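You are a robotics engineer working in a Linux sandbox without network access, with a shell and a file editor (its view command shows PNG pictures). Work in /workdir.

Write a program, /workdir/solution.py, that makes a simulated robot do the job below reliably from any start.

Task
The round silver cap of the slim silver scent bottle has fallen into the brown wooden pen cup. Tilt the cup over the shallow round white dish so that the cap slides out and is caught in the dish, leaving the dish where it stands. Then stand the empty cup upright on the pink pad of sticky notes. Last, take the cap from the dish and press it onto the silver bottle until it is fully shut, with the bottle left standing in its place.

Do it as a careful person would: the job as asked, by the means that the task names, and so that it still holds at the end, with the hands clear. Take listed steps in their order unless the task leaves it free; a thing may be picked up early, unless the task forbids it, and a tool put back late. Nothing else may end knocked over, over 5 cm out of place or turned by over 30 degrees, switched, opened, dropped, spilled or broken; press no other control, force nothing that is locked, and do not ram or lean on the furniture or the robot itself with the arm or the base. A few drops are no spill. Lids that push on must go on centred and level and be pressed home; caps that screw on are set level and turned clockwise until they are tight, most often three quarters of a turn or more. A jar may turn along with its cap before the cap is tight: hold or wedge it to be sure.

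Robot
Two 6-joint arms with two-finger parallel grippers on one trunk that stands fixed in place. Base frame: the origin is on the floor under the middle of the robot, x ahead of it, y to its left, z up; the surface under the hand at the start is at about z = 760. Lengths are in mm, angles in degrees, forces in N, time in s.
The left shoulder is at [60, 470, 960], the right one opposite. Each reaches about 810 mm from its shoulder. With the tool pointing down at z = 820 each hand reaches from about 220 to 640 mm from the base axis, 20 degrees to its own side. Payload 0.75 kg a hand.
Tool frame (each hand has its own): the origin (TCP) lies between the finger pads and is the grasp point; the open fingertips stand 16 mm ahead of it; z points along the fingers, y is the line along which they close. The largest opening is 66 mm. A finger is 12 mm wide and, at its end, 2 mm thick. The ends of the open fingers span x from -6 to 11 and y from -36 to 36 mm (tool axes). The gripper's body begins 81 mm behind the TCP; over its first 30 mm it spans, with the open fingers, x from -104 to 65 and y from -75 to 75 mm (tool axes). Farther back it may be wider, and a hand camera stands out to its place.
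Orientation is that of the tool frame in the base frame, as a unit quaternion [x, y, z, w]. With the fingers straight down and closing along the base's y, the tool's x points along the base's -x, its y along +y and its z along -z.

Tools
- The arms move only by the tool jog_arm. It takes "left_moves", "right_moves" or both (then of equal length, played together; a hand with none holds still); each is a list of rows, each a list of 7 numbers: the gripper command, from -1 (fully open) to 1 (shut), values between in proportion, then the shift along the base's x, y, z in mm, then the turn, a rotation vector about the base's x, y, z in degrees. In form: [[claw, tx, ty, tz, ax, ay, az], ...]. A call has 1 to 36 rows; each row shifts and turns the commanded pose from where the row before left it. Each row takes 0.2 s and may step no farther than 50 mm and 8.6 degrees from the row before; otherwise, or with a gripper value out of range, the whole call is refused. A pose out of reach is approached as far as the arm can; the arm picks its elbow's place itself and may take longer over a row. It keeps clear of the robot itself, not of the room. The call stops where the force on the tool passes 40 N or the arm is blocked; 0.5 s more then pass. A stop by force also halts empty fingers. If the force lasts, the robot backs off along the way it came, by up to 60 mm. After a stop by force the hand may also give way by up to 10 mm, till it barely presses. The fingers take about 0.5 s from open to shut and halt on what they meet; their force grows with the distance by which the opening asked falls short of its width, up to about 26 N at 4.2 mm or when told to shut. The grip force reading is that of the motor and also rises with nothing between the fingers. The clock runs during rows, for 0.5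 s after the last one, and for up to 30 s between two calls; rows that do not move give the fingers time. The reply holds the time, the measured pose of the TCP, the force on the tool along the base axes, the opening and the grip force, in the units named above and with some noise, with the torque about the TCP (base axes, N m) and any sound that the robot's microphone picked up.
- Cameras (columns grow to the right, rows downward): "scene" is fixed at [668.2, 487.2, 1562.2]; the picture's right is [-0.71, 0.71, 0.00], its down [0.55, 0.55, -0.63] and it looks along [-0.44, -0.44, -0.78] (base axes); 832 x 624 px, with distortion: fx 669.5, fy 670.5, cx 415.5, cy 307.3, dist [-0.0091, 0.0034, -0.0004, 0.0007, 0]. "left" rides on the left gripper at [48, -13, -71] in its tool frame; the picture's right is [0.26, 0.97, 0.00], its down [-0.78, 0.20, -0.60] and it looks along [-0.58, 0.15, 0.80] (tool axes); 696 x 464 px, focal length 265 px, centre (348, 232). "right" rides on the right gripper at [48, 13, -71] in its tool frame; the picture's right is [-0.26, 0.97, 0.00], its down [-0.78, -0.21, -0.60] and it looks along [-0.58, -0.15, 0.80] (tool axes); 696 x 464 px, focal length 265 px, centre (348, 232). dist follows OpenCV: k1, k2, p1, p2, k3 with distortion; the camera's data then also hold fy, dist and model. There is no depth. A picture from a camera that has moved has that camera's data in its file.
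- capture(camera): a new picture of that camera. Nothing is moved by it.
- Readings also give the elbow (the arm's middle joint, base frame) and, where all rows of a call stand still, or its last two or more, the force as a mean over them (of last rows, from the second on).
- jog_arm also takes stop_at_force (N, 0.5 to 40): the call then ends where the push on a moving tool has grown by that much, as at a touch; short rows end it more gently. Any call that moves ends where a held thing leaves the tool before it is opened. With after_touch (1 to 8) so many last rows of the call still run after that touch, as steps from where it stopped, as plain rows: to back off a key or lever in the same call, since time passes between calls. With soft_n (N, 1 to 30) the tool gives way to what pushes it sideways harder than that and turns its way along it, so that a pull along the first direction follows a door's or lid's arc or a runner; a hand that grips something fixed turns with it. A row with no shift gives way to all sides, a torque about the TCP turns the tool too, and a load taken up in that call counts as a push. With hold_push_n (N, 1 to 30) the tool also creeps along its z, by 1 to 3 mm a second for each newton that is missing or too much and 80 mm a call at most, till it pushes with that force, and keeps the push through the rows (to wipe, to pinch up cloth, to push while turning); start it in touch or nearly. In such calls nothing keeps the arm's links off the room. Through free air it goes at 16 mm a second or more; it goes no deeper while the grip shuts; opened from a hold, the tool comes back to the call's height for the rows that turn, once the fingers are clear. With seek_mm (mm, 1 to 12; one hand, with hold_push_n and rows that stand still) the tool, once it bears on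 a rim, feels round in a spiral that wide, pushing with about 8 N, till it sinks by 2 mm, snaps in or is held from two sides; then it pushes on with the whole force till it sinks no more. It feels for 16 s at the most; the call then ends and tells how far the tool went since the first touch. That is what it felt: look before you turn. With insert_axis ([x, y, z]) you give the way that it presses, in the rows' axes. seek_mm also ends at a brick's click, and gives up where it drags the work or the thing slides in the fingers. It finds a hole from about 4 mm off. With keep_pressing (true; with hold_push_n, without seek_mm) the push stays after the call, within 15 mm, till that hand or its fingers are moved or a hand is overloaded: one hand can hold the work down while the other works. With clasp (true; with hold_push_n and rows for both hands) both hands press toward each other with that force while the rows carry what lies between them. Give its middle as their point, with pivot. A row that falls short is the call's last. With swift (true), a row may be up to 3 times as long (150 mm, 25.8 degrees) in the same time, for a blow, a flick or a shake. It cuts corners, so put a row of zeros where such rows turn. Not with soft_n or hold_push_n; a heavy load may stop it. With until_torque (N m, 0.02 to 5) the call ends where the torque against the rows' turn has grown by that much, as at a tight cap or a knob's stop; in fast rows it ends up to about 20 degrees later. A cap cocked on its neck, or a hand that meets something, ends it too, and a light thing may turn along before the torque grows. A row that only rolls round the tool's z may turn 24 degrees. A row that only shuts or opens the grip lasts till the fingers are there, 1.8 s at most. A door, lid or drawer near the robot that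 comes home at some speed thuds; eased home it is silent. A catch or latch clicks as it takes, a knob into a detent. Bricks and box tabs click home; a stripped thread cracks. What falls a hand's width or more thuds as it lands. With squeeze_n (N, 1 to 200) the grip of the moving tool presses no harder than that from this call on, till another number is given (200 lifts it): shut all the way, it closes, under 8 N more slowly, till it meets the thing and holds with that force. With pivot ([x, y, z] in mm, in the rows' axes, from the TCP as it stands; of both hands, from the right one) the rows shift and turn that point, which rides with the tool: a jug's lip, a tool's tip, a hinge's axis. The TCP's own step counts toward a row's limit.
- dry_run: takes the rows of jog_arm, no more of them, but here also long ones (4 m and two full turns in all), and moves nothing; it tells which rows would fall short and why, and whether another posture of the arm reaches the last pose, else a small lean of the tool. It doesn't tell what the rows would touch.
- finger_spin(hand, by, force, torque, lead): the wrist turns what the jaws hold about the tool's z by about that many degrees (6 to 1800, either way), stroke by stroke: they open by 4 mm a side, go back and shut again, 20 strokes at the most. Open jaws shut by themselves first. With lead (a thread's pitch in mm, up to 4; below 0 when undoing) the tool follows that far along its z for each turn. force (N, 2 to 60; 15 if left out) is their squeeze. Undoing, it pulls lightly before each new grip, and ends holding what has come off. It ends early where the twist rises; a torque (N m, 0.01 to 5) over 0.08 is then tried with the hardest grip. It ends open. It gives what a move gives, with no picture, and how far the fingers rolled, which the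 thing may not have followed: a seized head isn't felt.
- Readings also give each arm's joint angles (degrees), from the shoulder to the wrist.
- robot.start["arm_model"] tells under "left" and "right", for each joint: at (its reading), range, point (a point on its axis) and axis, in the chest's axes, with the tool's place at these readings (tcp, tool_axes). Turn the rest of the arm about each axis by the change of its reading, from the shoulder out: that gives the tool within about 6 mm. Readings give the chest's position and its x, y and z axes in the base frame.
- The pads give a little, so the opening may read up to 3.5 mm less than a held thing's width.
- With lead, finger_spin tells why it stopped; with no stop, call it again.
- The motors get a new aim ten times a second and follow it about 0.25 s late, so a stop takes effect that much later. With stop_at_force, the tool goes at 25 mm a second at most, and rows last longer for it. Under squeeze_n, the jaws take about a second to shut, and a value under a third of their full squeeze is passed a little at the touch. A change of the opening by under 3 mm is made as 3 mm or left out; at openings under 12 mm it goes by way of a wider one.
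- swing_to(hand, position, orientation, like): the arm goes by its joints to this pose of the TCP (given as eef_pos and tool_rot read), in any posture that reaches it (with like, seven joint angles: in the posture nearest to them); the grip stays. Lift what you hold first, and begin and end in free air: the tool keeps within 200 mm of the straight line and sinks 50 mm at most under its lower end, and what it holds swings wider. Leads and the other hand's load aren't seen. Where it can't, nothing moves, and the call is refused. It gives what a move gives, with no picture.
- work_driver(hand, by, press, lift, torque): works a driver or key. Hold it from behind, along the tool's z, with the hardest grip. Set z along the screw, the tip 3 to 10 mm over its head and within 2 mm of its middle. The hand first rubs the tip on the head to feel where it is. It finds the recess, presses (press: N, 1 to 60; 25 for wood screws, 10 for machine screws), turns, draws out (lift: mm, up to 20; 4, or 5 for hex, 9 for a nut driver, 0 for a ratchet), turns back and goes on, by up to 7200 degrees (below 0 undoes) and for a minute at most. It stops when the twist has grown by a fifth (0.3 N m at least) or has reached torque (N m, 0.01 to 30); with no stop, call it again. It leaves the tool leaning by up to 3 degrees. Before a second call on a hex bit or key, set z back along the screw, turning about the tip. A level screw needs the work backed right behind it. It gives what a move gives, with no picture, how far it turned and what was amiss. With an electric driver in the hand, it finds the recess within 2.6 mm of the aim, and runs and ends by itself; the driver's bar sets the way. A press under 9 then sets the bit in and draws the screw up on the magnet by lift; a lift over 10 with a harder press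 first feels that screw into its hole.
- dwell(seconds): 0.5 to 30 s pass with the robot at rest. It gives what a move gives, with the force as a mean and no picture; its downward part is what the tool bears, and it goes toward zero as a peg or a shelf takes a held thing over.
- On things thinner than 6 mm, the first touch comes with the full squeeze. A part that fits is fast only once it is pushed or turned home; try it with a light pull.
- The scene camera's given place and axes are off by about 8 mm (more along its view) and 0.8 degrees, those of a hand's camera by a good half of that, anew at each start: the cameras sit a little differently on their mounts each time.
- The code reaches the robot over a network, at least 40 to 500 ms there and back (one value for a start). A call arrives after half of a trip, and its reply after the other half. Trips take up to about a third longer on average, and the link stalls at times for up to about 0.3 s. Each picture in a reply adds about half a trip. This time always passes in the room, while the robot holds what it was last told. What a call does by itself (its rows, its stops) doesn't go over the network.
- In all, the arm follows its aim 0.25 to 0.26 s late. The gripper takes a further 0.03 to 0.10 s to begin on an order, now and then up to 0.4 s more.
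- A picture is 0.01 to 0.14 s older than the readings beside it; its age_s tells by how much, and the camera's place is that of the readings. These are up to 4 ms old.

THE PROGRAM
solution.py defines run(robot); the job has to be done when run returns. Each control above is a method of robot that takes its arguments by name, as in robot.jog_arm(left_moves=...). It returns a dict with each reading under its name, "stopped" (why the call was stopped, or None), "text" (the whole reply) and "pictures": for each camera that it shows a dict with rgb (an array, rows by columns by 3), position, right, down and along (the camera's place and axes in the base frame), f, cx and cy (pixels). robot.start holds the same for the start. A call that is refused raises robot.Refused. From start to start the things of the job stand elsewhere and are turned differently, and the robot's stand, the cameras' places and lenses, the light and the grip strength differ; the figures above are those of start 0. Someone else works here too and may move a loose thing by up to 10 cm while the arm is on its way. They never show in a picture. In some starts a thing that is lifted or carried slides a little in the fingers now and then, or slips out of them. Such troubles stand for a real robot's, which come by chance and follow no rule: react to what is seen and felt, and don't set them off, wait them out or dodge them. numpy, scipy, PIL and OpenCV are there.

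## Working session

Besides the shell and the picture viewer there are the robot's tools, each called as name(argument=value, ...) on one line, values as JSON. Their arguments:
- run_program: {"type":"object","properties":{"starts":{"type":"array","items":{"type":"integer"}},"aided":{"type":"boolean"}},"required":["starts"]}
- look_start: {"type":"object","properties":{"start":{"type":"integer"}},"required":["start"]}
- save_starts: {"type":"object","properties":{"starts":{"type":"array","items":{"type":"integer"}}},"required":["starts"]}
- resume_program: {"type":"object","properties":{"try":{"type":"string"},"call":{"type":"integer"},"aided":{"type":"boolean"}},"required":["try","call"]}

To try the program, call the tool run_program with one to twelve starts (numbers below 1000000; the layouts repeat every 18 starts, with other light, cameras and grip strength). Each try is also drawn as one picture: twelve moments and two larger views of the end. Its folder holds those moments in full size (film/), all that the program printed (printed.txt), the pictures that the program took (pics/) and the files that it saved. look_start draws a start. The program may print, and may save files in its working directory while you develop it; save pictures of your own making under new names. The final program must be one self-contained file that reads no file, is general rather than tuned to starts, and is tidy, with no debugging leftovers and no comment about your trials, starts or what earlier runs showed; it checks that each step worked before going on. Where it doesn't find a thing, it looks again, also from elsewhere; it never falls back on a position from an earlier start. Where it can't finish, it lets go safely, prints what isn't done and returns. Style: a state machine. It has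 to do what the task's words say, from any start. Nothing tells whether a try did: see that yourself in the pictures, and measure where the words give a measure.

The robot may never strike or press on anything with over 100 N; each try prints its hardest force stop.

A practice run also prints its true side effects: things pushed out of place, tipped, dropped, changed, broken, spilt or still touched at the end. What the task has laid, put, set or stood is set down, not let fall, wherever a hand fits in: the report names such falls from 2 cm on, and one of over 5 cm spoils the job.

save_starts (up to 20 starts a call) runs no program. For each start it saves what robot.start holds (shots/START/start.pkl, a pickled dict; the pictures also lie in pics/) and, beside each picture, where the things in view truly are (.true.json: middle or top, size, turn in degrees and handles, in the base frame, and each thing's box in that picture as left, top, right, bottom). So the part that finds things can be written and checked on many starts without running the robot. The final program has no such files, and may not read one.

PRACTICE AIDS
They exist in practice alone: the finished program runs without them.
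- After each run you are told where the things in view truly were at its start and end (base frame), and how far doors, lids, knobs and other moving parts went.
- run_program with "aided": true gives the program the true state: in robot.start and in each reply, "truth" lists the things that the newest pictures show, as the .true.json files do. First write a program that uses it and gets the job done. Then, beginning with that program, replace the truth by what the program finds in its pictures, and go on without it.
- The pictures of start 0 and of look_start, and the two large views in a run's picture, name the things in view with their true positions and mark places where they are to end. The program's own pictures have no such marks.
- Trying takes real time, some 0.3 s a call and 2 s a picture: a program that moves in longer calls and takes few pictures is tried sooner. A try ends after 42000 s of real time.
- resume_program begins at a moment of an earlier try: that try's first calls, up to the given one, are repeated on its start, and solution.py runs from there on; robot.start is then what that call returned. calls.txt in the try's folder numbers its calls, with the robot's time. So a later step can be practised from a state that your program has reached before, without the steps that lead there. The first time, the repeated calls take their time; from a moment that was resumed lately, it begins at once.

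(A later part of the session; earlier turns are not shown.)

```bash
cd /workdir; cat src/a_base.py src/b_shapes.py; cat dev/rp.py dev/stub.py dev/build.py dev/ed.py
```

```text
"""Pour the scent bottle's cap from the pen cup into the dish, stand the cup on the
sticky notes, and press the cap onto the bottle.

Lengths are in mm and angles in degrees. A pose is a 4 x 4 matrix in the base frame.
A thing's own frame has its origin in the middle of its foot and z along its axis.
"""
import collections
import contextlib
import copy
import functools
import itertools
import math
import re

import cv2
import numpy as np
from scipy.spatial.transform import Rotation

TABLE = 760.0
UP = np.array([0.0, 0.0, 1.0])


# ---------------------------------------------------------------- rigid motions

def turn(vector):
    return cv2.Rodrigues(np.radians(np.asarray(vector, float)))[0]


def turn_vector(rotation):
    return Rotation.from_matrix(rotation).as_rotvec(degrees=True)


def about_y(angle):
    c, s = math.cos(math.radians(angle)), math.sin(math.radians(angle))
    return np.array([[c, 0, s], [0, 1, 0], [-s, 0, c]])


def about_z(angle):
    c, s = math.cos(math.radians(angle)), math.sin(math.radians(angle))
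    return np.array([[c, -s, 0], [s, c, 0], [0, 0, 1]])


def aim(heading, pitch, roll=0.0):
    """Axes whose z has this heading and points down by pitch."""
    return about_z(heading) @ about_y(90 + pitch) @ about_z(roll)


def pose(place=(0, 0, 0), axes=None):
    result = np.eye(4)
    result[:3, 3] = place
    if axes is not None:
        result[:3, :3] = axes
    return result


def inverse(frame):
    return pose(-frame[:3, 3] @ frame[:3, :3], frame[:3, :3].T)


def carry(frame, points):
    return np.asarray(points, float) @ frame[:3, :3].T + frame[:3, 3]


def shifted(frame, shift):
    return pose(frame[:3, 3] + shift, frame[:3, :3])


def turned(frame, rotation, pivot):
    return pose(pivot + rotation @ (frame[:3, 3] - pivot), rotation @ frame[:3, :3])


def difference(start, end):
    """The shift and the rotation vector that lead from one pose to another."""
    return end[:3, 3] - start[:3, 3], turn_vector(end[:3, :3] @ start[:3, :3].T)


def size(vector):
    return float(np.linalg.norm(vector))


def unit(vector):
    return vector / max(size(vector), 1e-9)


def wrap(angle, period=360.0):
    return (angle + period / 2) % period - period / 2


def heading_of(vector):
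    return math.degrees(math.atan2(vector[1], vector[0]))


def angle_between(a, b):
    return math.degrees(math.acos(np.clip(unit(a) @ unit(b), -1, 1)))


def align(a, b):
    """The smallest rotation that takes direction a to direction b."""
    return turn(unit(np.cross(a, b)) * angle_between(a, b))


# ---------------------------------------------------------------- shapes
# outline(eye) gives the edges seen from eye, in the thing's frame: points and tangents.

def line_points(start, end, count):
    along = (np.arange(count) + 0.5) / count
    return start + (end - start) * along[:, None], np.tile(unit(end - start), (count, 1))


def ring_points(radius, height, count, phase=0.0):
    a = phase + (np.arange(count) + 0.5) * 2 * np.pi / count
    return (np.c_[radius * np.cos(a), radius * np.sin(a), np.full(count, height)],
            np.c_[-np.sin(a), np.cos(a), np.zeros(count)])


def joined(parts):
    return tuple(np.vstack([np.zeros((0, 3)), *(part[k] for part in parts)]) for k in (0, 1))


class Shape:
    """profile lists (radius, height) from the foot up; spacing is that of outline points."""

    def __init__(self, profile, spacing):
        self.profile = np.array(profile, float)
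        self.spacing = spacing
        self.height = self.profile[-1, 1]
        self.radius = self.profile[:, 0].max()
        self.middle = UP * self.height / 2
        self.hull = np.vstack([ring_points(r, z, 12)[0] for r, z in self.profile])

    def count(self, length):
        return max(1, round(length / self.spacing))

    def wall(self, heights):
        """The radius to keep out of."""
        return np.interp(heights, self.profile[:, 1], self.profile[:, 0])

    def distance(self, points):
        """Roughly how far points lie outside the solid."""
        heights = points[..., 2]
        side = np.hypot(points[..., 0], points[..., 1]) - self.wall(heights)
        ends = np.maximum(-heights, heights - self.height)
        return np.where((side > 0) & (ends > 0), np.hypot(side, ends), np.maximum(side, ends))


class Prism(Shape):
    """A convex solid whose sides face along x and at equal steps from there."""

    def __init__(self, profile, spacing, sides, rim):
        super().__init__(profile, spacing)
        self.sides, self.rim = sides, rim
        self.corners = np.array([ring_points(r, z, sides)[0] for r, z in self.profile])
        self.hull = self.corners.reshape(-1, 3)

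    def outline(self, eye):
        here, after = self.corners, np.roll(self.corners, -1, axis=1)
        normals = np.cross(after[:-1] - here[:-1], here[1:] - here[:-1])
        facing = np.vstack([[eye[2] < 0] * self.sides, ((eye - here[:-1]) * normals).sum(2) > 0,
                            [eye[2] > self.height] * self.sides])
        edges = [(here[k, j], after[k, j]) for k, j in np.argwhere(facing[:-1] != facing[1:])]
        upright = facing[1:-1] != np.roll(facing[1:-1], 1, axis=1)
        edges += [(here[k, j], here[k + 1, j]) for k, j in np.argwhere(upright)]
        if eye[2] - self.height > 0.15 * size(eye):
            rim = ring_points(self.rim, self.height, self.sides)[0]
            edges += [(rim[j - 1], rim[j]) for j in range(self.sides) if facing[-2, j - 1]]
        return joined([line_points(a, b, self.count(size(b - a))) for a, b in edges])


class Lathe(Shape):
    """A round solid; creases are the places in the profile that show as rings."""

    def __init__(self, profile, spacing, creases, sparse_below=0.0):
        super().__init__(profile, spacing)
        self.creases, self.sparse_below = creases, sparse_below

    def wall(self, heights):
        return self.radius

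    def outline(self, eye):
        reach, facing = max(math.hypot(eye[0], eye[1]), 1e-6), math.atan2(eye[1], eye[0])
        parts = []
        for (r0, z0), (r1, z1) in zip(self.profile[:-1], self.profile[1:]):
            cosine = (r0 + (r1 - r0) / (z1 - z0) * (eye[2] - z0)) / reach
            if abs(cosine) < 1:
                thinning = 3 if z1 <= self.sparse_below else 1
                count = self.count(math.hypot(r1 - r0, z1 - z0) / thinning)
                for a in (facing - math.acos(cosine), facing + math.acos(cosine)):
                    out = np.array([math.cos(a), math.sin(a), 0])
                    parts.append(line_points(out * r0 + UP * z0, out * r1 + UP * z1, count))
        for radius, height in self.profile[self.creases]:
            thinning = 3 if height < self.sparse_below else 1
            parts.append(ring_points(radius, height, self.count(2 * np.pi * radius / thinning), facing))
        points, tangents = joined(parts)
        rays = eye - points
        rays /= np.linalg.norm(rays, axis=1)[:, None]
        steps = points[:, None] + rays[:, None] * np.geomspace(0.6, self.height, 20)[None, :, None]
        wall = np.interp(steps[..., 2], self.profile[:, 1], self.profile[:, 0], left=0, right=0)
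        seen = ~(np.hypot(steps[..., 0], steps[..., 1]) < wall - 0.1).any(1)
        return points[seen], tangents[seen]


class Bowl(Shape):
    """An open dish: its rim and, where the rim does not hide it, the edge of its floor."""

    def __init__(self, profile, spacing, floor):
        super().__init__(profile, spacing)
        self.floor = floor

    def surface(self, radii):
        return np.interp(radii, [self.floor[0] + 2, self.radius - 1], [8, self.height + 1])

    def distance(self, points):
        radii = np.hypot(points[..., 0], points[..., 1])
        above = points[..., 2] - self.surface(radii)
        side = radii - self.radius - 1
        return np.where(side > 0, np.hypot(side, np.maximum(above, 0)), above * np.interp(radii, [25, 35], [1, 0.8]))

    def outline(self, eye):
        points, tangents = ring_points(*self.floor, self.count(np.pi * self.floor[0]))
        crossing = points + (eye - points) * (self.height - self.floor[1]) / (eye[2] - self.floor[1])
        seen = (np.hypot(crossing[:, 0], crossing[:, 1]) < self.radius - 4) & (eye[2] > self.height)
        return joined([ring_points(self.radius, self.height, self.count(2 * np.pi * self.radius)),
                       (points[seen], tangents[seen])])


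class Fingers:
    """The edges of both fingers near their tips, in the tool's frame."""
    middle = np.array([3.0, 0.0, 16.0])

    def __init__(self, opening):
        half = opening / 2 - 0.1
        tip_front, tip_back = np.array([7.7, half, 16]), np.array([-2.0, half, 16])
        back, outer_tip = np.array([-16.6, half + 4, -25]), np.array([7.7, half + 2.3, 16])
        outer = np.array([14.1, half + 15.3, -15])
        edges = [(tip_front, tip_back, 0.1, 0.9, 8), (tip_back, back, 0.03, 1, 20), (outer_tip, outer, 0.04, 1, 20)]
        points, tangents = joined([line_points(a + (b - a) * s, a + (b - a) * e, n) for a, b, s, e, n in edges])
        wedge = np.array([tip_front, tip_back, outer_tip, tip_back + (back - tip_back) * 2.2,
                          outer_tip + (outer - outer_tip) * 2.2, [20, half + 3, -52]])
        mirror = np.array([1, -1, 1])
        self.edges = joined([(points, tangents), (points * mirror, tangents * mirror)])
        self.wedges = (wedge, wedge * mirror)

    def outline(self, eye):
        return self.edges


CUP = Prism([(27.8, 0), (38.4, 92.6), (29.3, 105)], 3.5, sides=6, rim=28.2)
PAD = Prism([(53.7, 0), (53.7, 10)], 4.0, sides=4, rim=53.7)
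DISH = Bowl([(31, 0), (54, 23)], 4.0, floor=(30, 4))
BOTTLE = Lathe([(14.6, 0), (12.6, 8), (12.7, 23), (13.4, 39), (15.6, 60), (17.6, 75.4), (15.75, 92.7), (6.7, 102.8),
                (6.3, 115.5), (4.0, 115.6), (4.0, 121.5)], 1.5, creases=[0, 5, 6, 7, 8, 10], sparse_below=76)
CAP = Lathe([(9.3, 0), (12.9, 5.9), (9.5, 13.7), (13.2, 21.9), (12.95, 31.3), (3.6, 39.2)], 1.5, creases=range(6))
NECK, SEAT = 116.8, 106.5
CAPPED = Lathe([*BOTTLE.profile[:8], (6.6, SEAT - 0.1), *(CAP.profile + [0, SEAT])], 1.5,
               creases=[0, 5, 6, 7, 9, 10, 11, 12, 13, 14], sparse_below=76)


"""Resume at the start of the press of an unaided try (development only)."""
import sys; sys.path.insert(0,'/workdir/dev')
from lib import *
import h
from PIL import Image
def saved(d,name):
    p=json.load(open(f'{d}/pics/{name}.json')); p['rgb']=np.array(Image.open(f'{d}/pics/{name}.png').convert('RGB')); return p
def restore_mount(job,d):
    for arm in job.rig.arms:
        now=View(job.rig.picture(arm.name)); rel=inverse(arm.tool)@now.camera
        name=sorted(os.path.basename(f)[:-4] for f in glob.glob(f'{d}/pics/*_{arm.name}.png'))[1]
        v=View(saved(d,name)); tool=v.camera@inverse(rel); F=Fingers(66)
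        seeds=[shifted(tool,k*unit(tool[:3,3]-v.eye)) for k in range(-30,31,2)]
        best=max([refine([v],F,s,Prior(tool,5,.5)) for s in sweep(v,F,seeds,70,6)],key=lambda f:v.agreement(F,f)[0])
        arm.mount=inverse(best)@tool; print('mount',arm.name,arm.mount[:3,3],turn_vector(arm.mount[:3,:3]),v.agreement(F,best))
def first(job):
    restore_mount(job,SOURCE)
    T=job.rig.robot.truth; job.rig.picture('scene')
    for key,shape in(('cup',CUP),('dish',DISH),('pad',PAD),('bottle',CAPPED)): job.layout.places[shape]=tpose(T[NAMES[key]])
    arm=job.arm=min(job.rig.arms,key=lambda a:a.tool[2,3])
    for a in job.rig.arms: a.claw=1-a.opening/33 if a.opening>5 else 1.0
    arm.lead=arm.in_band(np.array([1,5,-5,0,0,0.]))
    job.layout.places[CAPPED]=pose((*carry(arm.tool,[4.5,0,16])[:2],TABLE))
    job.plan=cap_press(arm,job.layout.room(),job.layout[CAPPED]); print('plan',h.fmt(job.plan),arm.joints)
    job.done|={POURED,STOOD}; job.cap_is_out=True
    return job.press_cap
SOURCE='/workdir/runs/055_start403'
def run(robot): h.start(robot,first=first,peek=True)
class Probe(S.Job):
    """Presses to 11 N above nothing at a grid of offsets, and logs how far the cap cocks."""
    def press_cap(self):
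        arm,bottle,axes=self.arm,self.layout[CAPPED],self.plan.end[:3,:3]; spy=self.rig.robot
        for off in OFFS:
            for height,doubt in((22,17),(12,4),(6,2))[(off!=OFFS[0]):]:
                seen=track(arm.look(),CAPPED,bottle,doubt,2,pivot=UP*CAPPED.height); bottle=seen.frame
                aimed=shifted(bottle,about_z(heading_of(axes[:,2]))@[*off,0])
                arm.move(over_cap(aimed,axes,height),5,within=2)
            touch=over_cap(aimed,axes,0)[:3,3]; log=[]; H=about_z(-heading_of(axes[:,2]))
            for _ in range(50):
                arm.creep((touch-arm.tool[:3,3])*[.5,.5,0]-UP*2); f=arm.reading('force')
                if f[2]>7:
                    arm.look(); c,b=spy.truth[NAMES['cap']],spy.truth[NAMES['bottle']]
                    e=H@(arm.tool[:3,3]-touch); log.append(f"{f[2]:.0f}N({e[0]:.1f},{e[1]:.1f},{e[2]:.1f})t{c['tilt']}b{b['tilt']}")
                    if c['tilt']>8 or b['tilt']>5: break
                if f[2]>30 or self.rig.heard('snap') or arm.tool[2,3]<touch[2]-7: break
            print('OFF',off,h.fmt(seen),*log,'SNAP' if self.rig.heard('snap') else '')
            for _ in range(30):
                arm.creep((touch-arm.tool[:3,3])*[.5,.5,0]+UP*4)
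                if arm.tool[2,3]>touch[2]+4: break
            arm.move(over_cap(bottle,axes,22),8)
            if self.rig.heard('snap'): break
        return None
def run(robot):
    global OFFS
    OFFS=json.load(open('/workdir/tmp/offs.json'))
    h.start(robot,Probe if OFFS else None,first=first,peek=True)
import sys; sys.path.insert(0,'/workdir/dev')
from h import run
"""Builds the self-contained solution from src/."""
import glob,re,sys
parts=[open(f).read().strip('\n') for f in sorted(glob.glob('/workdir/src/[a-z]_*.py'))]
text='\n\n\n'.join(parts)+'\n'
text=''.join(ln for ln in text.splitlines(True) if not ln.strip().startswith('note('))
assert 'note(' not in text
compile(text,'solution','exec')
for k,ln in enumerate(text.splitlines()):
    if len(ln)>120: print('long',k+1,len(ln),ln.strip()[:60])
open(sys.argv[1] if len(sys.argv)>1 else '/workdir/tmp/final.py','w').write(text)
print(len(text.splitlines()),'lines')
def sub(path,a,b):
    path='/workdir/'+path; s=open(path).read(); assert s.count(a)==1,(path,s.count(a),a); open(path,'w').write(s.replace(a,b))
def between(path,a,b,new):
    path='/workdir/'+path; s=open(path).read(); assert s.count(a)==1,(path,s.count(a),a); i=s.index(a); j=s.index(b,i+len(a)) if b else len(s); open(path,'w').write(s[:i]+new+s[j:])
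```

```bash
cd /workdir; sed -n 520,700p src/j_job.py; cat src/d_arm.py
```

```text
        shift = about_z(gauge.heading) @ [*next(self.aim_shifts), 0]
        self.rig.sounds.clear()
        for height in (28, 18):
            arm.move(shifted(gauge.target(height), shift), 6)
        arm.brace(gauge.target(-8))
        looks, behind, gain = [13, 8], 0.0, 0.0
        for _ in range(90):
            if looks and gauge.foot[2] < looks[0]:
                looks = [height for height in looks if height < gauge.foot[2]]
                if not gauge.measure(2):
                    return self.lift_cap_off
            height = gauge.foot[2]
            if height < -5.5 or behind > (4.5 if gain < 0.5 else 6.5):
                break
            here, below = (gauge.target(each)[:3, 3] + shift for each in (height, height - 1.5))
            note("trail", about_z(-gauge.heading)[:2] @ (arm.tool[:3, 3] - here), height, behind)
            arm.creep(below - here + (0.4 if height > 3 else 0.2) * (here - arm.tool[:3, 3]),
                      0.3 * (height > 8) * difference(arm.tool, gauge.target(height))[1])
            gain = height - gauge.foot[2]
            behind = max(0.0, 0.9 * behind + (1.5 - gain) * np.interp(height, [2.5, 4, 8, 10], [1, 0.45, 0.45, 0]))
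        follow_load(arm, arm.look())
        note("hooked", gauge.foot, shift)
        return self.level_cap if gauge.foot[2] < -4 else self.lift_cap_off

    def lift_cap_off(self):
        arm, gauge = self.arm, self.gauge
        arm.move(shifted(arm.tool, arm.held[:3, 2] * 22), 5, within=7)
        ready = not gauge.lost and gauge.measure(3) and gauge.watcher and gauge.within_reach()
        return self.hook_cap if ready else self.reach_bottle

    def level_cap(self):
        """Turns the hooked cap upright about the neck inside it, and lets it drop on."""
        arm, hooked, pivot = self.arm, self.arm.tool, carry(self.arm.held, UP * 3)
        lean = turn_vector(align(arm.held[:3, 2], self.gauge.bottle[:3, 2]))
        for share in (0.25, 0.5, 0.75, 1.0):
            target = shifted(turned(hooked, turn(share * lean), pivot), -UP * 3 * share)
            arm.move(target, 4)
            arm.settle(shifted(target, UP * min(0.0, (arm.tool - target)[2, 3])), 2.5)
            note("level", self.gauge.foot)
            if self.gauge.foot[2] > -2.5 and not self.rig.heard("snap"):
                return self.lift_cap_off
        if not (self.rig.heard("snap") or self.gauge.measure(3) and self.gauge.on_neck):
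            return self.lift_cap_off
        arm.load = None
        self.layout.places[CAPPED] = self.layout.places.pop(BOTTLE)
        arm.grip(45)
        arm.move(cap_approach(arm.tool)[0], 8)
        self.park(self.rig.other(arm))
        return self.reach_top

    def reach_top(self):
        self.set_off(self.either_arm(lambda arm, room: cap_press(arm, room, self.layout[CAPPED])),
                     "no hand can press on the cap")
        self.arm.grip(0)
        return self.press_cap

    def press_cap(self):
        """Presses with the fingertips until the cap is heard to snap, and keeps them from pushing sideways.
        A press off its middle only cocks the cap, so each further press aims a little differently."""
        arm, bottle, axes = self.arm, self.layout[CAPPED], self.plan.end[:3, :3]
        shift = about_z(heading_of(axes[:, 2])) @ [*next(self.press_shifts), 0]
        for height, doubt in ((22, 17), (12, 4), (6, 2)):
            view = arm.look()
            seen = track(view, CAPPED, bottle, doubt, 2, pivot=UP * CAPPED.height)
            note("capped", seen)
            if seen.fit < 0.7 and track(view, BOTTLE, bottle, doubt, 2, pivot=UP * NECK).fit > seen.fit + 0.15:
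                self.layout.places[BOTTLE] = self.layout.places.pop(CAPPED)
                raise Setback("the cap is not on the bottle")
            if seen.fit < GOOD_FIT[CAPPED]:
                raise self.layout.miss(CAPPED)
            bottle = seen.frame
            arm.move(shifted(over_cap(bottle, axes, height), shift), 5, within=2)
        touch = over_cap(bottle, axes, 0)[:3, 3] + shift
        for _ in range(50):
            arm.creep((touch - arm.tool[:3, 3]) * [0.5, 0.5, 0] - UP * 2)
            note("push", arm.tool[:3, 3] - touch, arm.reading("force"))
            force = arm.reading("force")
            if force[2] > 33 or size(force) > 37 or self.rig.heard("snap") or arm.tool[2, 3] < touch[2] - 12:
                break
        for _ in range(30):
            arm.creep((touch - arm.tool[:3, 3]) * [0.5, 0.5, 0] + UP * 4)
            note("lift", arm.tool[:3, 3] - touch, arm.reading("force"))
            if arm.tool[2, 3] > touch[2] + 4:
                break
        arm.move(over_cap(bottle, axes, 40), 8)
        if not self.rig.heard("snap"):
            return self.press_cap
        self.done.add(SHUT)
        return self.finish

    def finish(self):
        for arm in self.rig.arms:
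            self.park(arm)
        self.layout.recheck(self.layout.scene())
        state = self.next_step()
        return None if state == self.finish else state

    # -- when something goes wrong

    def back_off(self, arm):
        """Frees a hand from whatever it is at."""
        if arm.load and arm.opening < arm.load.shape.radius:
            arm.load = None
        if arm.tool[2, 3] > TABLE + 200:
            return
        if arm.load:
            away = arm.held[:3, 2] if arm.held[2, 2] > 0.8 else UP
            arm.move(shifted(arm.tool, away * 30), 8)
        else:
            arm.grip(min(66, arm.opening + 14))
            arm.move(shifted(arm.tool, UP * 10 - arm.tool[:3, 2] * 60), 8)

    def recover(self):
        for arm in (self.arm, self.rig.other(self.arm)):
            with contextlib.suppress(Setback):
                self.back_off(arm)
        for arm in (self.rig.other(self.arm), self.arm):
            with contextlib.suppress(Setback):
                self.park(arm)
        return self.survey

    def lower_load(self):
        """Lowers the load until it touches, however it sits in the fingers, and opens the hand."""
        arm = self.arm
        if arm.load.shape is CAP:
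            place = self.layout[DISH][:3, 3] + UP * 8
        else:
            place = free_spots(self.room(), self.cup_home)[0][:3, 3]
        self.set_off(overlook(arm, self.room(), place + UP * 40, rolls=[0]), "there is no room to put it down")
        points = carry(arm.tool, arm.load.points)
        down = shifted(arm.tool, place - np.r_[points[:, :2].mean(0), points[:, 2].min()])
        arm.move(shifted(down, UP * 30), 8)
        arm.lower(shifted(down, -UP * (5 if arm.load.shape is CAP else 15)))
        shape, thing, arm.load = arm.load.shape, arm.held, None
        arm.grip(min(66, arm.opening + 14))
        if shape is CUP:
            self.leave_cup(thing)
        return self.recover

    def let_go(self):
        """Puts down whatever is still held, and takes both hands out of the way."""
        self.failures[self.arm] += 5
        for careful in (True, True, False, False):
            if self.arm.load:
                state = self.put_cup_down if self.arm.load.shape is CUP else self.lay_cap
                with contextlib.suppress(Setback):
                    (state if careful else self.lower_load)()
        self.recover()


def run(robot):
    Job(robot).run()
# ---------------------------------------------------------------- the arms

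class Setback(Exception):
    """A step did not go as planned."""


def block(xs, ys, zs, spacing=20.0):
    lines = [np.linspace(a, b, 1 + math.ceil(abs(b - a) / spacing)) for a, b in (xs, ys, zs)]
    return np.array(list(itertools.product(*lines)))


def straight(start, end, pace=15.0):
    """Poses along a straight move, without the first; pace is the mm from one to the next."""
    shift, spin = difference(start, end)
    count = max(1, math.ceil(max(size(shift), 4 * size(spin)) / pace))
    return [pose(start[:3, 3] + shift * k / count, turn(spin * k / count) @ start[:3, :3])
            for k in range(1, count + 1)]


def blend(start, end, pace=2.5):
    """Postures along an even move of all joints, without the first."""
    count = max(1, math.ceil(np.abs((end - start) * [1, 1, 1, 0.4, 0.6, 0.4]).max() / pace))
    return [start + (end - start) * k / count for k in range(1, count + 1)]


class Chain:
    """An arm's geometry. A posture is: waist, shoulder, elbow, forearm roll, wrist, tool roll.
    The elbow stays well bent, because near full stretch its friction reads as a large force."""
    UPPER, FOREARM, HAND, CROOK = 305.94, 300.0, 200.0, 11.31
    LOW = np.array([-170, -99, 44, -168, -100, -168])
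    HIGH = np.array([170, 65, 170, 168, 120, 168])

    def __init__(self, name):
        self.name, self.sign = name, -1 if name == "left" else 1
        self.shoulder = np.array([60.0, -470.0 * self.sign, 960.0])
        self.blocks = [block((-31, 31), (-68, 68), (-105, -72)), block((-104, -50), (-23, 23), (-125, -88), 12),
                       block((42, 65), (4 * self.sign, 26 * self.sign), (-90, -68)),
                       block((-25, 25), (-35, 35), (-225, -125), 25)]
        self.body = np.vstack(self.blocks)

    def links(self, posture):
        """The elbow, the wrist and the tool's pose."""
        waist = about_z(self.sign * posture[0])
        forearm = waist @ about_y(posture[1] + posture[2])
        elbow = self.shoulder + waist @ about_y(posture[1] + self.CROOK)[:, 2] * self.UPPER
        wrist = elbow + forearm[:, 2] * self.FOREARM
        axes = forearm @ about_z(self.sign * posture[3]) @ about_y(posture[4]) @ about_z(self.sign * posture[5])
        return elbow, wrist, pose(wrist + axes[:, 2] * self.HAND, axes)

    def forward(self, posture):
        return self.links(posture)[2]

    def postures(self, frame, spare=0.0):
        """The postures that reach a pose with at least spare degrees left to every limit."""
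        reach = frame[:3, 3] - frame[:3, 2] * self.HAND - self.shoulder
        cosine = (reach @ reach - self.UPPER ** 2 - self.FOREARM ** 2) / (2 * self.UPPER * self.FOREARM)
        if abs(cosine) > 1:
            return []
        bend = math.acos(cosine)
        upper = math.degrees(math.atan2(math.hypot(reach[0], reach[1]), reach[2])
                             - math.atan2(self.FOREARM * math.sin(bend), self.UPPER + self.FOREARM * cosine))
        waist, bend = heading_of(reach), math.degrees(bend)
        hand = (about_z(waist) @ about_y(upper + bend)).T @ frame[:3, :3]
        wrist = math.degrees(math.acos(min(1.0, max(-1.0, hand[2, 2]))))
        roll, spin = heading_of(hand[:, 2]), heading_of((-hand[2, 0], hand[2, 1]))
        found = [np.array([self.sign * waist, upper - self.CROOK, bend + self.CROOK, self.sign * wrap(roll + flip),
                           wrist * side, self.sign * wrap(spin + flip)]) for flip, side in ((0, 1), (180, -1))]
        return [posture for posture in found if self.leeway(posture) >= spare]

    def leeway(self, posture):
        return min((posture - self.LOW).min(), (self.HIGH - posture).min())

    def posture(self, frame, near, spare=0.0):
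        return min(self.postures(frame, spare), key=lambda found: np.abs(found - near).sum(), default=None)

    def trace(self, frames, start, spare=0.0):
        """The postures along a run of poses, or None where the arm cannot follow it smoothly."""
        path = [start]
        for frame in frames:
            posture = self.posture(frame, path[-1], spare)
            if posture is None or np.abs(posture - path[-1]).max() > 50:
                return None
            path.append(posture)
        return path[1:]

    def balls(self, posture):
        """Balls that cover the forearm and the hand, with some room to spare."""
        elbow, wrist, tool = self.links(posture)
        hand = [((0, 0, -10), 50), ((0, 40, -80), 70), ((0, -40, -80), 70), ((-70, 0, -105), 60),
                ((50, 13 * self.sign, -80), 50), ((0, 0, -150), 70)]
        forearm = [(place, 70) for place in np.linspace(wrist, elbow, 5)]
        return [(carry(tool, place), radius) for place, radius in hand] + forearm

    def radial(self, point):
        return heading_of(point - self.shoulder)


class Arm(Chain):
    """Moves an arm. Friction leaves each joint a dead band, so the commands lead the motion."""
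    HALF_BAND = np.array([0.1, 1.22, 0.38, 0.1, 0.2, 0.1])
    STRAIGHT_WRIST = 8.0

    def __init__(self, rig, name):
        super().__init__(name)
        self.rig, self.claw, self.lead = rig, -1.0, np.zeros(6)
        self.mount, self.mount_fit, self.load = np.eye(4), 0.0, None

    def reading(self, name):
        return self.rig.readings[f"{self.name}_{name}"]

    @property
    def tool(self):
        return pose(self.reading("eef_pos"), Rotation.from_quat(self.reading("tool_rot")).as_matrix())

    @property
    def held(self):
        return self.tool @ self.load.frame

    @property
    def opening(self):
        return self.reading("gripper_width")

    @property
    def joints(self):
        coarse = np.delete(np.array(self.reading("joint angles"), float), 2)
        fine = self.posture(self.tool, coarse, -30)
        return coarse if fine is None or np.abs(fine - coarse).max() > 4 else fine

    def parts(self):
        """Sets of points whose hulls cover the arm and what it holds."""
        elbow, wrist, tool = self.links(self.joints)
        cube = block(*[(-40, 40)] * 3, 80)
        limbs = [np.vstack([cube + a, cube + b]) for a, b in ((self.shoulder, elbow), (elbow, wrist))]
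        hand = [*self.blocks, *Fingers(self.opening).wedges, *([self.load.points] if self.load else [])]
        return limbs + [carry(tool, points) for points in hand]

    def in_band(self, lead):
        return np.clip(lead, -self.HALF_BAND, self.HALF_BAND)

    def send(self, rows, **options):
        rows = [[float(value) for value in (self.claw, *row)] for row in rows]
        return self.rig.call("jog_arm", **{self.name + "_moves": rows}, **options)

    def drive(self, path, **options):
        """Runs through postures that lie close together. Gives the reason if it was stopped."""
        here = self.joints
        frames = [self.forward(here + self.lead)]
        for before, after in zip([here, *path], path):
            self.lead = self.in_band(self.lead + 8 * (after - before))
            frames += straight(frames[-1], self.forward(after + self.lead), 30)
        rows = [np.concatenate(difference(a, b)) for a, b in zip(frames, frames[1:])]
        for first in range(0, len(rows), 36):
            stopped = self.send(rows[first:first + 36], **options)
            if stopped:
                return stopped
        return None

    def swing(self, posture):
        frame, lead = self.forward(posture), np.sign(posture - self.joints) * self.HALF_BAND
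        stopped = self.rig.call("swing_to", hand=self.name, position=frame[:3, 3].tolist(),
                                orientation=Rotation.from_matrix(frame[:3, :3]).as_quat().tolist(),
                                like=np.insert(posture, 2, 0).tolist())
        self.lead = lead
        return stopped

    def run(self, path):
        """Follows a path of postures, and swings by the joints where the wrist is nearly straight."""
        bent = [self.is_bent(before, after) for before, after in zip([self.joints, *path], path)]
        first = 0
        while first < len(path):
            end = next((k for k in range(first, len(path)) if bent[k] != bent[first]), len(path))
            if bent[first]:
                stopped = self.drive(path[first:end])
            else:
                end, stopped = self.swing_along(path, first, min(end, first + 10))
            if stopped:
                raise Setback(f"the {self.name} arm was stopped ({stopped})")
            if size(self.tool[:3, 3] - self.forward(path[end - 1])[:3, 3]) > 45:
                raise Setback(f"the {self.name} arm fell short of its aim")
            first = end

    def swing_along(self, path, first, end):
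        """Swings to the posture before end, or to one near it if that is refused."""
        for other in (end, end + 2, end + 4, end - 2, end + 7):
            if first < other <= len(path):
                with contextlib.suppress(Setback):
                    return other, self.swing(path[other - 1])
        return end, self.drive(path[first:end])

    def is_bent(self, before, after):
        return before[4] * after[4] > 0 and min(abs(before[4]), abs(after[4])) > self.STRAIGHT_WRIST

    def line(self, frame, pace=15.0):
        path = self.trace(straight(self.tool, frame, pace), self.joints, -4)
        if path is None:
            raise Setback(f"the {self.name} arm cannot make a straight move")
        return path

    def move(self, frame, pace=15.0, within=None):
        """Goes straight to a pose; with within, it then corrects until it is that near."""
        stopped = self.drive(self.line(frame, pace))
        if stopped:
            raise Setback(f"the {self.name} arm was stopped ({stopped})")
        if within:
            self.settle(frame, within)

    def lower(self, frame):
        """Goes slowly towards a pose, and stops at a touch. Friction may hold it up early, so it tries again."""
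        for force in (13, 16, 20):
            self.drive(self.line(frame, 3), stop_at_force=force)
            if self.tool[2, 3] < frame[2, 3] + 5:
                return

    def settle(self, frame, within):
        for _ in range(8):
            shift, spin = difference(self.tool, frame)
            if size(shift) < within and size(spin) < 1.2 + within / 2:
                return
            self.nudge(0.85 * shift, 0.85 * spin)

    def nudge(self, shift, spin):
        """A small step that puts place before turn, and spares the sticky shoulder if it can."""
        here = self.joints
        start, weights = self.forward(here), np.array([1, 1, 1, 0.7, 0.7, 0.7])
        slopes = np.array([np.concatenate(difference(start, self.forward(here + step))) * 100 * weights
                           for step in np.eye(6) / 100]).T
        for damping in (0.05, 1e4):
            step = np.linalg.solve(slopes.T @ slopes + np.diag([0.05, damping, 0.05, 0.05, 0.05, 0.05]),
                                   slopes.T @ (np.r_[shift, spin] * weights))
            if abs(step[1]) > 0.3:
                break
        self.command(here + step + self.in_band(self.lead + 8 * step))

    def brace(self, frame):
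        """Takes up the dead bands on the side of a coming move to a pose."""
        here = self.joints
        self.command(here + 0.9 * self.in_band(8 * (self.line(frame)[-1] - here)))

    def creep(self, shift, spin=(0, 0, 0)):
        """A small step of the command as it stands."""
        tool = self.tool
        self.command(self.line(shifted(turned(tool, turn(spin), tool[:3, 3]), shift))[-1] + self.lead)

    def command(self, posture):
        """Sets the joints' commands near where they are, and notes how far the joints lag behind."""
        frames = [self.forward(self.joints + self.lead)]
        frames += straight(frames[0], self.forward(posture), 30)
        stopped = self.send([np.concatenate(difference(a, b)) for a, b in zip(frames, frames[1:])])
        self.lead = self.in_band(posture - self.joints)
        if stopped:
            raise Setback(f"the {self.name} arm was stopped in a small step")

    def grip(self, opening, **options):
        self.claw = 1 - opening / 33
        self.send([np.zeros(6)] * 3, **options)

    def look(self):
        view = View(self.rig.picture(self.name))
        tool = self.tool
        view.camera = tool @ self.mount @ inverse(tool) @ view.camera
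        for wedge in Fingers(self.opening).wedges:
            view.hide(carry(tool, wedge))
        return view

    def calibrate(self):
        """Finds how the camera sits on its mount from where it shows the fingers, and keeps the best result."""
        view, tool, fingers = View(self.rig.picture(self.name)), self.tool, Fingers(self.opening)
        seeds = [shifted(tool, depth * unit(tool[:3, 3] - view.eye)) for depth in range(-30, 31, 2)]
        fits = [refine([view], fingers, seed, Prior(tool, 5, 0.5)) for seed in sweep(view, fingers, seeds, 70, 6)]
        for frame in fits:
            fit = view.agreement(fingers, frame)[0]
            if fit > self.mount_fit:
                self.mount, self.mount_fit = inverse(frame) @ tool, fit
        note("mount", self.mount_fit, self.mount[:3, 3])


class Rig:
    """The robot and its latest readings."""

    def __init__(self, robot):
        self.robot, self.readings, self.sounds = robot, robot.start, []
        self.arms = [Arm(self, "left"), Arm(self, "right")]

    def other(self, arm):
        return self.arms[arm is self.arms[0]]

    def ask(self, control, **arguments):
        try:
            reply = getattr(self.robot, control)(**arguments)
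        except self.robot.Refused as refusal:
            raise Setback(f"{control} was refused ({refusal})") from refusal
        self.sounds += re.findall(r"heard: *(.*)", reply["text"])
        return reply

    def call(self, control, **arguments):
        """Moves the robot. Gives the reason if it was stopped."""
        self.readings = self.ask(control, **arguments)
        return self.readings["stopped"]

    def heard(self, sound):
        return any(sound in each for each in self.sounds)

    def picture(self, camera):
        return self.ask("capture", camera=camera)["pictures"][camera]
```

```bash
cd /workdir; cat src/e_room.py; sed -n 1,200p src/f_plans.py
```

```text
# ---------------------------------------------------------------- keeping clear

def finger_corners(opening):
    """Sets of points on both fingers in the tool's frame, each with the room that it needs."""
    depths = np.array([16, 8, 0, -8, -16, -27, -38, -50, -70])
    sides = np.interp(depths, [-70, -25, 16], [-28, -17, -3]), np.interp(depths, [-70, -15, 16], [28, 14.5, 8.5])
    faces = np.interp(depths, [-70, -25, -10], [6, 4, 0]), np.interp(depths, [-50, -15, 16], [30, 15.5, 2.5])
    points = np.vstack([np.c_[x, sign * (opening / 2 + y), depths] for x in sides for y in faces for sign in (1, -1)])
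    needs = np.interp(points[:, 2], [-50, -15, 16], [8, 4, 1])
    return [(points[needs == need], need) for need in np.unique(needs)]


class Load:
    """A held thing, its pose in the tool's frame, and how well that fitted the last picture."""

    def __init__(self, shape, frame, fit=math.inf):
        self.shape, self.frame, self.fit = shape, frame, fit
        rings = np.linspace(0, shape.height, 2 + int(shape.height / 20))
        radii = np.interp(rings, shape.profile[:, 1], shape.profile[:, 0])
        self.points = carry(frame, np.vstack([shape.hull] + [ring_points(r, z, 12)[0] for r, z in zip(radii, rings)]))

    def differs(self, other):
        """Whether it sits so differently in the fingers that a plan made for the other does not hold."""
        shift = carry(self.frame - other.frame, self.shape.middle)
        return size(shift) > 5 or angle_between(self.frame[:3, 2], other.frame[:3, 2]) > 5


class Room:
    """What a hand has to keep clear of: the table, the robot's own deck, the things of the job,
    the unknown clutter that may stand farther off than back, and balls that cover the other arm."""
    DECK_EDGE, DECK_TOP = 195.0, 835.0
    LOW_CLUTTER, TALL_CLUTTER = 12.0, 130.0

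    def __init__(self, things, back, balls=()):
        self.things = {shape: inverse(frame) for shape, frame in things.items()}
        self.back, self.balls = back, balls

    def gaps(self, points, skip=()):
        """How near the points come to each obstacle."""
        x, z = points[..., 0], points[..., 2]
        found = {"table": z - TABLE, "deck": np.maximum(x - self.DECK_EDGE, z - self.DECK_TOP),
                 "clutter": np.maximum(self.back - x, z - TABLE - self.TALL_CLUTTER)}
        found |= {shape: shape.distance(carry(into, points))
                  for shape, into in self.things.items() if shape not in skip}
        if self.balls:
            found["arm"] = np.array([np.linalg.norm(points - place, axis=-1) - radius for place, radius in self.balls])
        return {obstacle: float(gaps.min()) for obstacle, gaps in found.items()}

    def margins(self, arm, path, opening=66.0, load=None, touching=()):
        """The room to spare from each obstacle along a path; fingers and load may meet the things in touching."""
        links = [arm.links(posture) for posture in path]
        tools = np.array([tool for _, _, tool in links])

        def placed(points):
            return points @ tools[:, :3, :3].transpose(0, 2, 1) + tools[:, None, :3, 3]

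        parts = [(np.array([np.linspace(wrist, elbow, 8) for elbow, wrist, _ in links]), 45, ())]
        parts += [(placed(points), need, touching) for points, need in finger_corners(opening)]
        parts += [(placed(load.points), 0, touching)] if load else []
        spare = {obstacle: gap - (self.LOW_CLUTTER if obstacle == "table" else 8)
                 for obstacle, gap in self.gaps(placed(arm.body)).items()}
        for points, need, skip in parts:
            for obstacle, gap in self.gaps(points, skip).items():
                spare[obstacle] = min(spare[obstacle], gap - need)
        return spare

    def clearance(self, *arguments, **options):
        return min(self.margins(*arguments, **options).values())


def raised(arm, posture, lift):
    """A posture with the tool higher up, drawn in towards the shoulder as far as need be."""
    frame = arm.forward(posture)
    inward = unit((arm.shoulder - arm.links(posture)[1]) * [1, 1, 0])
    for draw in (0, 20, 50):
        found = arm.posture(shifted(frame, UP * lift + inward * draw), posture)
        if found is not None:
            return found
    return posture - [0, lift / 8, 0, 0, 0, 0]


def route(arm, room, start, goal, opening=66.0, load=None, steepest=180.0):
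    """A path through free air, over whatever is in the way, or None. It comes
    close to an obstacle only if its ends do, and leans the load by steepest at most."""
    ends = room.margins(arm, [start, goal], opening, load)
    best, best_merit = None, -math.inf
    for first, last in ((0, 0), (40, 0), (0, 40), (40, 40), (100, 0), (0, 100), (100, 40), (40, 100), (100, 100),
                        (170, 100), (100, 170), (170, 170)):
        corners = [start, *[raised(arm, p, lift) for p, lift in ((start, first), (goal, last)) if lift], goal]
        path = [posture for a, b in zip(corners, corners[1:]) for posture in blend(a, b)]
        leans = [angle_between((arm.forward(p) @ load.frame)[:3, 2], UP) for p in path] if load else [0]
        spare = room.margins(arm, path, opening, load)
        if max(leans) > max(steepest, leans[0] + 3) or any(spare[each] < min(ends[each] - 2, 6) for each in ends):
            continue
        midway = room.margins(arm, path[3:-3], opening, load) if len(path) > 6 else ends
        lack = (sum(max(0.0, min(ends[each] - 2, 35) - spare[each]) for each in ends)
                + sum(max(0.0, 35 - gap) for gap in midway.values()) * (len(path) > 6))
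        if -lack - 0.15 * len(path) > best_merit:
            best, best_merit = path, -lack - 0.15 * len(path)
            if lack < 1:
                break
    return best


# ---------------------------------------------------------------- plans

POURING_TILTS = (50, 70, 90, 100, 110, 120, 130, 138, 146, 153)
CAP_HOLDS = {0: 4, 12: 1, 25: 0, 37: 1, 47: 3, 55: 6}
TURNING_HOLDS = list(itertools.product((0, 25, -25, 40, 52, -45, -60), (0, 180)))
CAP_RESTS = [aim(heading, 0)[:, 2] for heading in range(0, 360, 15)] + [UP]
STANDING_LEANS, LYING_LEAN = (0, 5, 10, 15, 20), 84
HOOKING_LEAN, SLANT = 17.0, 0.4
BERTH = 10.0


class Move:
    """A straight approach that an arm can make: its postures, its first and last pose, and its merit."""

    def __init__(self, arm, path, spare, berth):
        self.arm, self.path, self.spare, self.berth = arm, path, spare, berth
        self.start, self.end = arm.forward(path[0]), arm.forward(path[-1])
        leeway = min(arm.leeway(posture) for posture in path)
        wrist = min(abs(posture[4]) for posture in path)
        stretch = max(0.0, *(66 - posture[2] for posture in path))
        twist = abs(path[-1][3]) + abs(path[-1][5])
        close_by = np.abs(path[0] - arm.joints).max() < 25
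        self.merit = (min(spare, 8) + 0.6 * min(berth, 30) - 18 + 5 * close_by
                      + 0.3 * min(leeway, 30) + 0.5 * min(wrist, 25) - 0.3 * stretch - 0.01 * twist)

    def lead_into(self, following):
        """Bends the wrist to the side that leaves the shorter way to the following move, if it can."""
        start = self.arm.posture(self.start, following.path[0], 6)
        path = self.arm.trace([self.arm.forward(posture) for posture in self.path[1:]], start, 6)
        if path:
            self.path = [start, *path]


def feasible(arm, room, frames, opening, load=None, touching=(), least=0.0):
    """The better way for an arm to run through the poses with room to spare, or None.
    Things that topple get a wider berth."""
    if not arm.postures(frames[-1], 8):
        return None
    moves, margins = [], None
    for start in arm.postures(frames[0], 6):
        path = arm.trace(frames[1:], start, 6)
        if path is not None and min(abs(posture[4]) for posture in [start, *path]) > arm.STRAIGHT_WRIST + 2:
            margins = margins or room.margins(arm, [start, *path], opening, load, touching)
            berth = min(margins.get(shape, 30) if shape not in touching else 30 for shape in (CUP, BOTTLE, CAPPED))
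            if min(margins.values()) < least or berth < BERTH:
                return None
            moves.append(Move(arm, [start, *path], min(margins.values()), berth))
    return best_of(moves)


def best_of(plans):
    return max((plan for plan in plans if plan), key=lambda plan: plan.merit, default=None)


def cup_approach(grasp, axis=UP):
    inward = unit(np.cross(grasp[:3, 1], axis))
    return [shifted(grasp, axis * rise - inward * back) for back, rise in ((92, 20), (55, 7), (25, 2), (0, 0))]


def cup_grasps(arm, room, cup):
    """Grasps from the side, as high up as the cup is slim enough, with the fingers on two of its corners."""
    for side, skew, (pitch, height) in itertools.product(range(6), (0, -5, 5), ((35, 40), (31, 41), (41, 38))):
        axes = aim(60 * side + skew, pitch)
        grasp = cup @ pose(UP * height - axes @ [3, 0, 4], axes)
        if grasp[2, 2] > -0.5:
            continue
        move = feasible(arm, room, cup_approach(grasp, cup[:3, 2]), 66, touching=[CUP])
        if move and arm.trace([shifted(grasp, UP * 20)], move.path[-1], 6):
            move.merit -= 0.5 * abs(skew) + 0.2 * abs(pitch - 35)
            yield move


def leaning(load, support, heading, lean):
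    """The tool's axes, of the given heading, at which the load leans away from the hand over a support."""
    axes = align(load.frame[:3, 2], support[:3, 2])
    axes = turn(support[:3, 2] * wrap(heading - heading_of(axes[:, 1]) + 90)) @ axes
    return turn(about_z(heading)[:, 1] * lean) @ axes


def stood(load, foot, heading, lean):
    """The tool's pose at which the held cup stands on a foot."""
    axes = leaning(load, foot, heading, lean)
    return pose(foot[:3, 3] + UP * 0.3 * lean - axes @ load.frame[:3, 3], axes)


def pad_top(pad):
    return shifted(pad, pad[:3, 2] * PAD.height)


def cup_stand(arm, room, load, foot, leans=STANDING_LEANS):
    """How to set the held cup down and draw the hand away, beginning where the camera sees the place past the cup.
    If the cup has turned so far that the hand would meet the table, it is set down with a lean and rights itself."""
    for lean in leans:
        moves = []
        for heading in arm.radial(foot[:3, 3]) + np.arange(-75, 76, 15):
            down = stood(load, foot, heading, lean)
            for cost, start in ((0, (-40, 80, 35)), (0, (-40, -80, 35)), (8, (-55, 0, 32))):
                frames = [shifted(down, about_z(heading) @ shift) for shift in (start, UP * 22, UP * (1 + lean / 20))]
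                move = feasible(arm, room, frames, 56, load, touching=[PAD], least=-1.0)
                away = move and arm.trace(cup_approach(down, (down @ load.frame)[:3, 2])[::-1], move.path[-1], 6)
                if away and room.clearance(arm, away) > -2 and min(abs(step[4]) for step in away) > arm.STRAIGHT_WRIST:
                    move.foot, move.heading, move.lean, move.merit = foot, heading, lean, move.merit - cost
                    moves.append(move)
        if moves:
            return best_of(moves)
    return None


def free_spots(room, near):
    """Places on the table where the cup can stand well clear of the other things, the nearest first."""
    spots = [np.r_[near[:2], TABLE], *block((340, 500), (-200, 280), (TABLE, TABLE), 40)]
    free = [spot for spot in spots
            if all(shape.distance(carry(into, spot + UP * 5)) > 55 for shape, into in room.things.items())]
    return [pose(spot) for spot in sorted(free, key=lambda spot: size(spot - near))]


def tipped(load, heading, pitch, side, tilt):
    """The tool's axes at which the held cup leans by tilt, rolled over to the given side.
    As long as its mouth is up, the cup is kept from leaning its weight back towards the palm."""
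    axis = load.frame[:3, 2]
    balanced = math.degrees(math.asin(-axis[2] * math.cos(math.radians(tilt))))
    lowest = min(max(pitch, balanced), 178 - tilt - math.degrees(math.asin(-axis[2])))
    down = math.radians(lowest)
    cosine = (math.cos(math.radians(tilt)) + axis[2] * math.sin(down)) / (math.hypot(*axis[:2]) * math.cos(down))
    return aim(heading, lowest, side * math.degrees(math.acos(np.clip(cosine, -1, 1))) - heading_of(-axis))


def cup_pour(arm, room, load, dish):
    """A roll of the cup through POURING_TILTS, with its lip low over the dish and aimed at its middle."""
    mouth = carry(load.frame, UP * CUP.height)
    moves = []
    radial = arm.radial(dish[:3, 3])
    for heading, pitch, side in itertools.product(radial + np.arange(-60, 61, 15), (0, 11, 22), (1, -1)):
        frames, heights = [], []
        for tilt in POURING_TILTS:
            axes = tipped(load, heading, pitch, side, tilt)
            axis = axes @ load.frame[:3, 2]
            lip = axes @ mouth + unit(axis * axis[2] - UP) * 25
            height = np.interp(tilt, [50, 90, 110], [150, 65, 42])
            frame = pose(dish[:3, 3] - unit(axis * [1, 1, 0]) * 28 + UP * height - lip, axes)
            points = carry(frame, np.vstack([arm.body, load.points]))
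            for _ in range(3):
                rise = max(0.0, 12 - min(room.gaps(points, [BOTTLE]).values()))
                frame, points, height = shifted(frame, UP * rise), points + UP * rise, height + rise
            frames.append(frame)
            heights.append(height)
        move = feasible(arm, room, frames, 56, load, least=-1.0)
        if move:
            move.merit -= 0.3 * heights[-5] + heights[-2]
            moves.append(move)
    return best_of(moves)


def overlook(arm, room, place, earlier=(), rolls=(0, -130, 130)):
    """A pose from which the hand's camera looks steeply down on a place, past the fingers,
    and if possible not along one of the earlier lines of sight."""
    moves = []
    for swing, pitch, roll, distance in itertools.product((0, -25, 25), (85, 72, 58, 45), rolls, (70, 110)):
        axes = aim(arm.radial(place) + swing, pitch, roll)
        move = feasible(arm, room, [pose(place + UP * 20 - axes @ [-15, 0, distance], axes)], 66, least=15)
        if move and move.berth > 25:
            move.sight = axes @ [-63, -13 * arm.sign, 71 + distance]
            move.merit -= (0.4 * abs(angle_between(move.sight, -UP) - 32) + 0.2 * distance + 0.03 * abs(roll)
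                           + sum(max(0.0, 30 - angle_between(move.sight, sight)) for sight in earlier))
            moves.append(move)
    return best_of(moves)


def lookout(arm, room, place):
    """A pose, higher than any of the things, from which the hand's camera sees the table round a place."""
    radial = arm.radial(place)
    frames = (pose(place + about_z(radial) @ [-back, 0, 200], aim(radial, 80)) for back in (170, 220, 270))
    return next(filter(None, (feasible(arm, room, [frame], 66, least=5) for frame in frames)), None)


def cap_hold(heading, pitch, roll, depth=7.0):
    """The tool's pose in the frame of the cap that it holds."""
    axes = aim(heading, pitch, roll)
    return pose(UP * 24 - axes @ [3, 0, depth], axes)


def cap_purchase(load):
    """How far inside the edges of the fingers' pads the held cap's widest part lies."""
    x, _, z = carry(load.frame, np.outer(np.linspace(22, 31, 7), UP)).T
    depth = 16 - z
    return float(np.min([depth, x + 2 + 0.36 * depth, 7.7 - x + 0.2 * depth], 0).max())


def cap_approach(grasp):
    return [shifted(grasp, -grasp[:3, 2] * back) for back in (60, 35, 18, 8, 0)]


def cap_grasps(arm, room, cap, pitch, roll, least=-0.5):
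    """Grasps from which the upright cap would be held at this pitch and roll of the tool."""
    for heading in range(0, 360, 10):
        if (cap @ cap_hold(heading, pitch, roll))[2, 2] > -0.55:
            continue
        for opening, depth, cost in ((42, 6, 0), (36, 6, 2), (35, 8, 5), (35, 11, 9)):
            grasp = cap @ cap_hold(heading, pitch, roll, depth)
            move = feasible(arm, room, cap_approach(grasp), opening, least=least)
```

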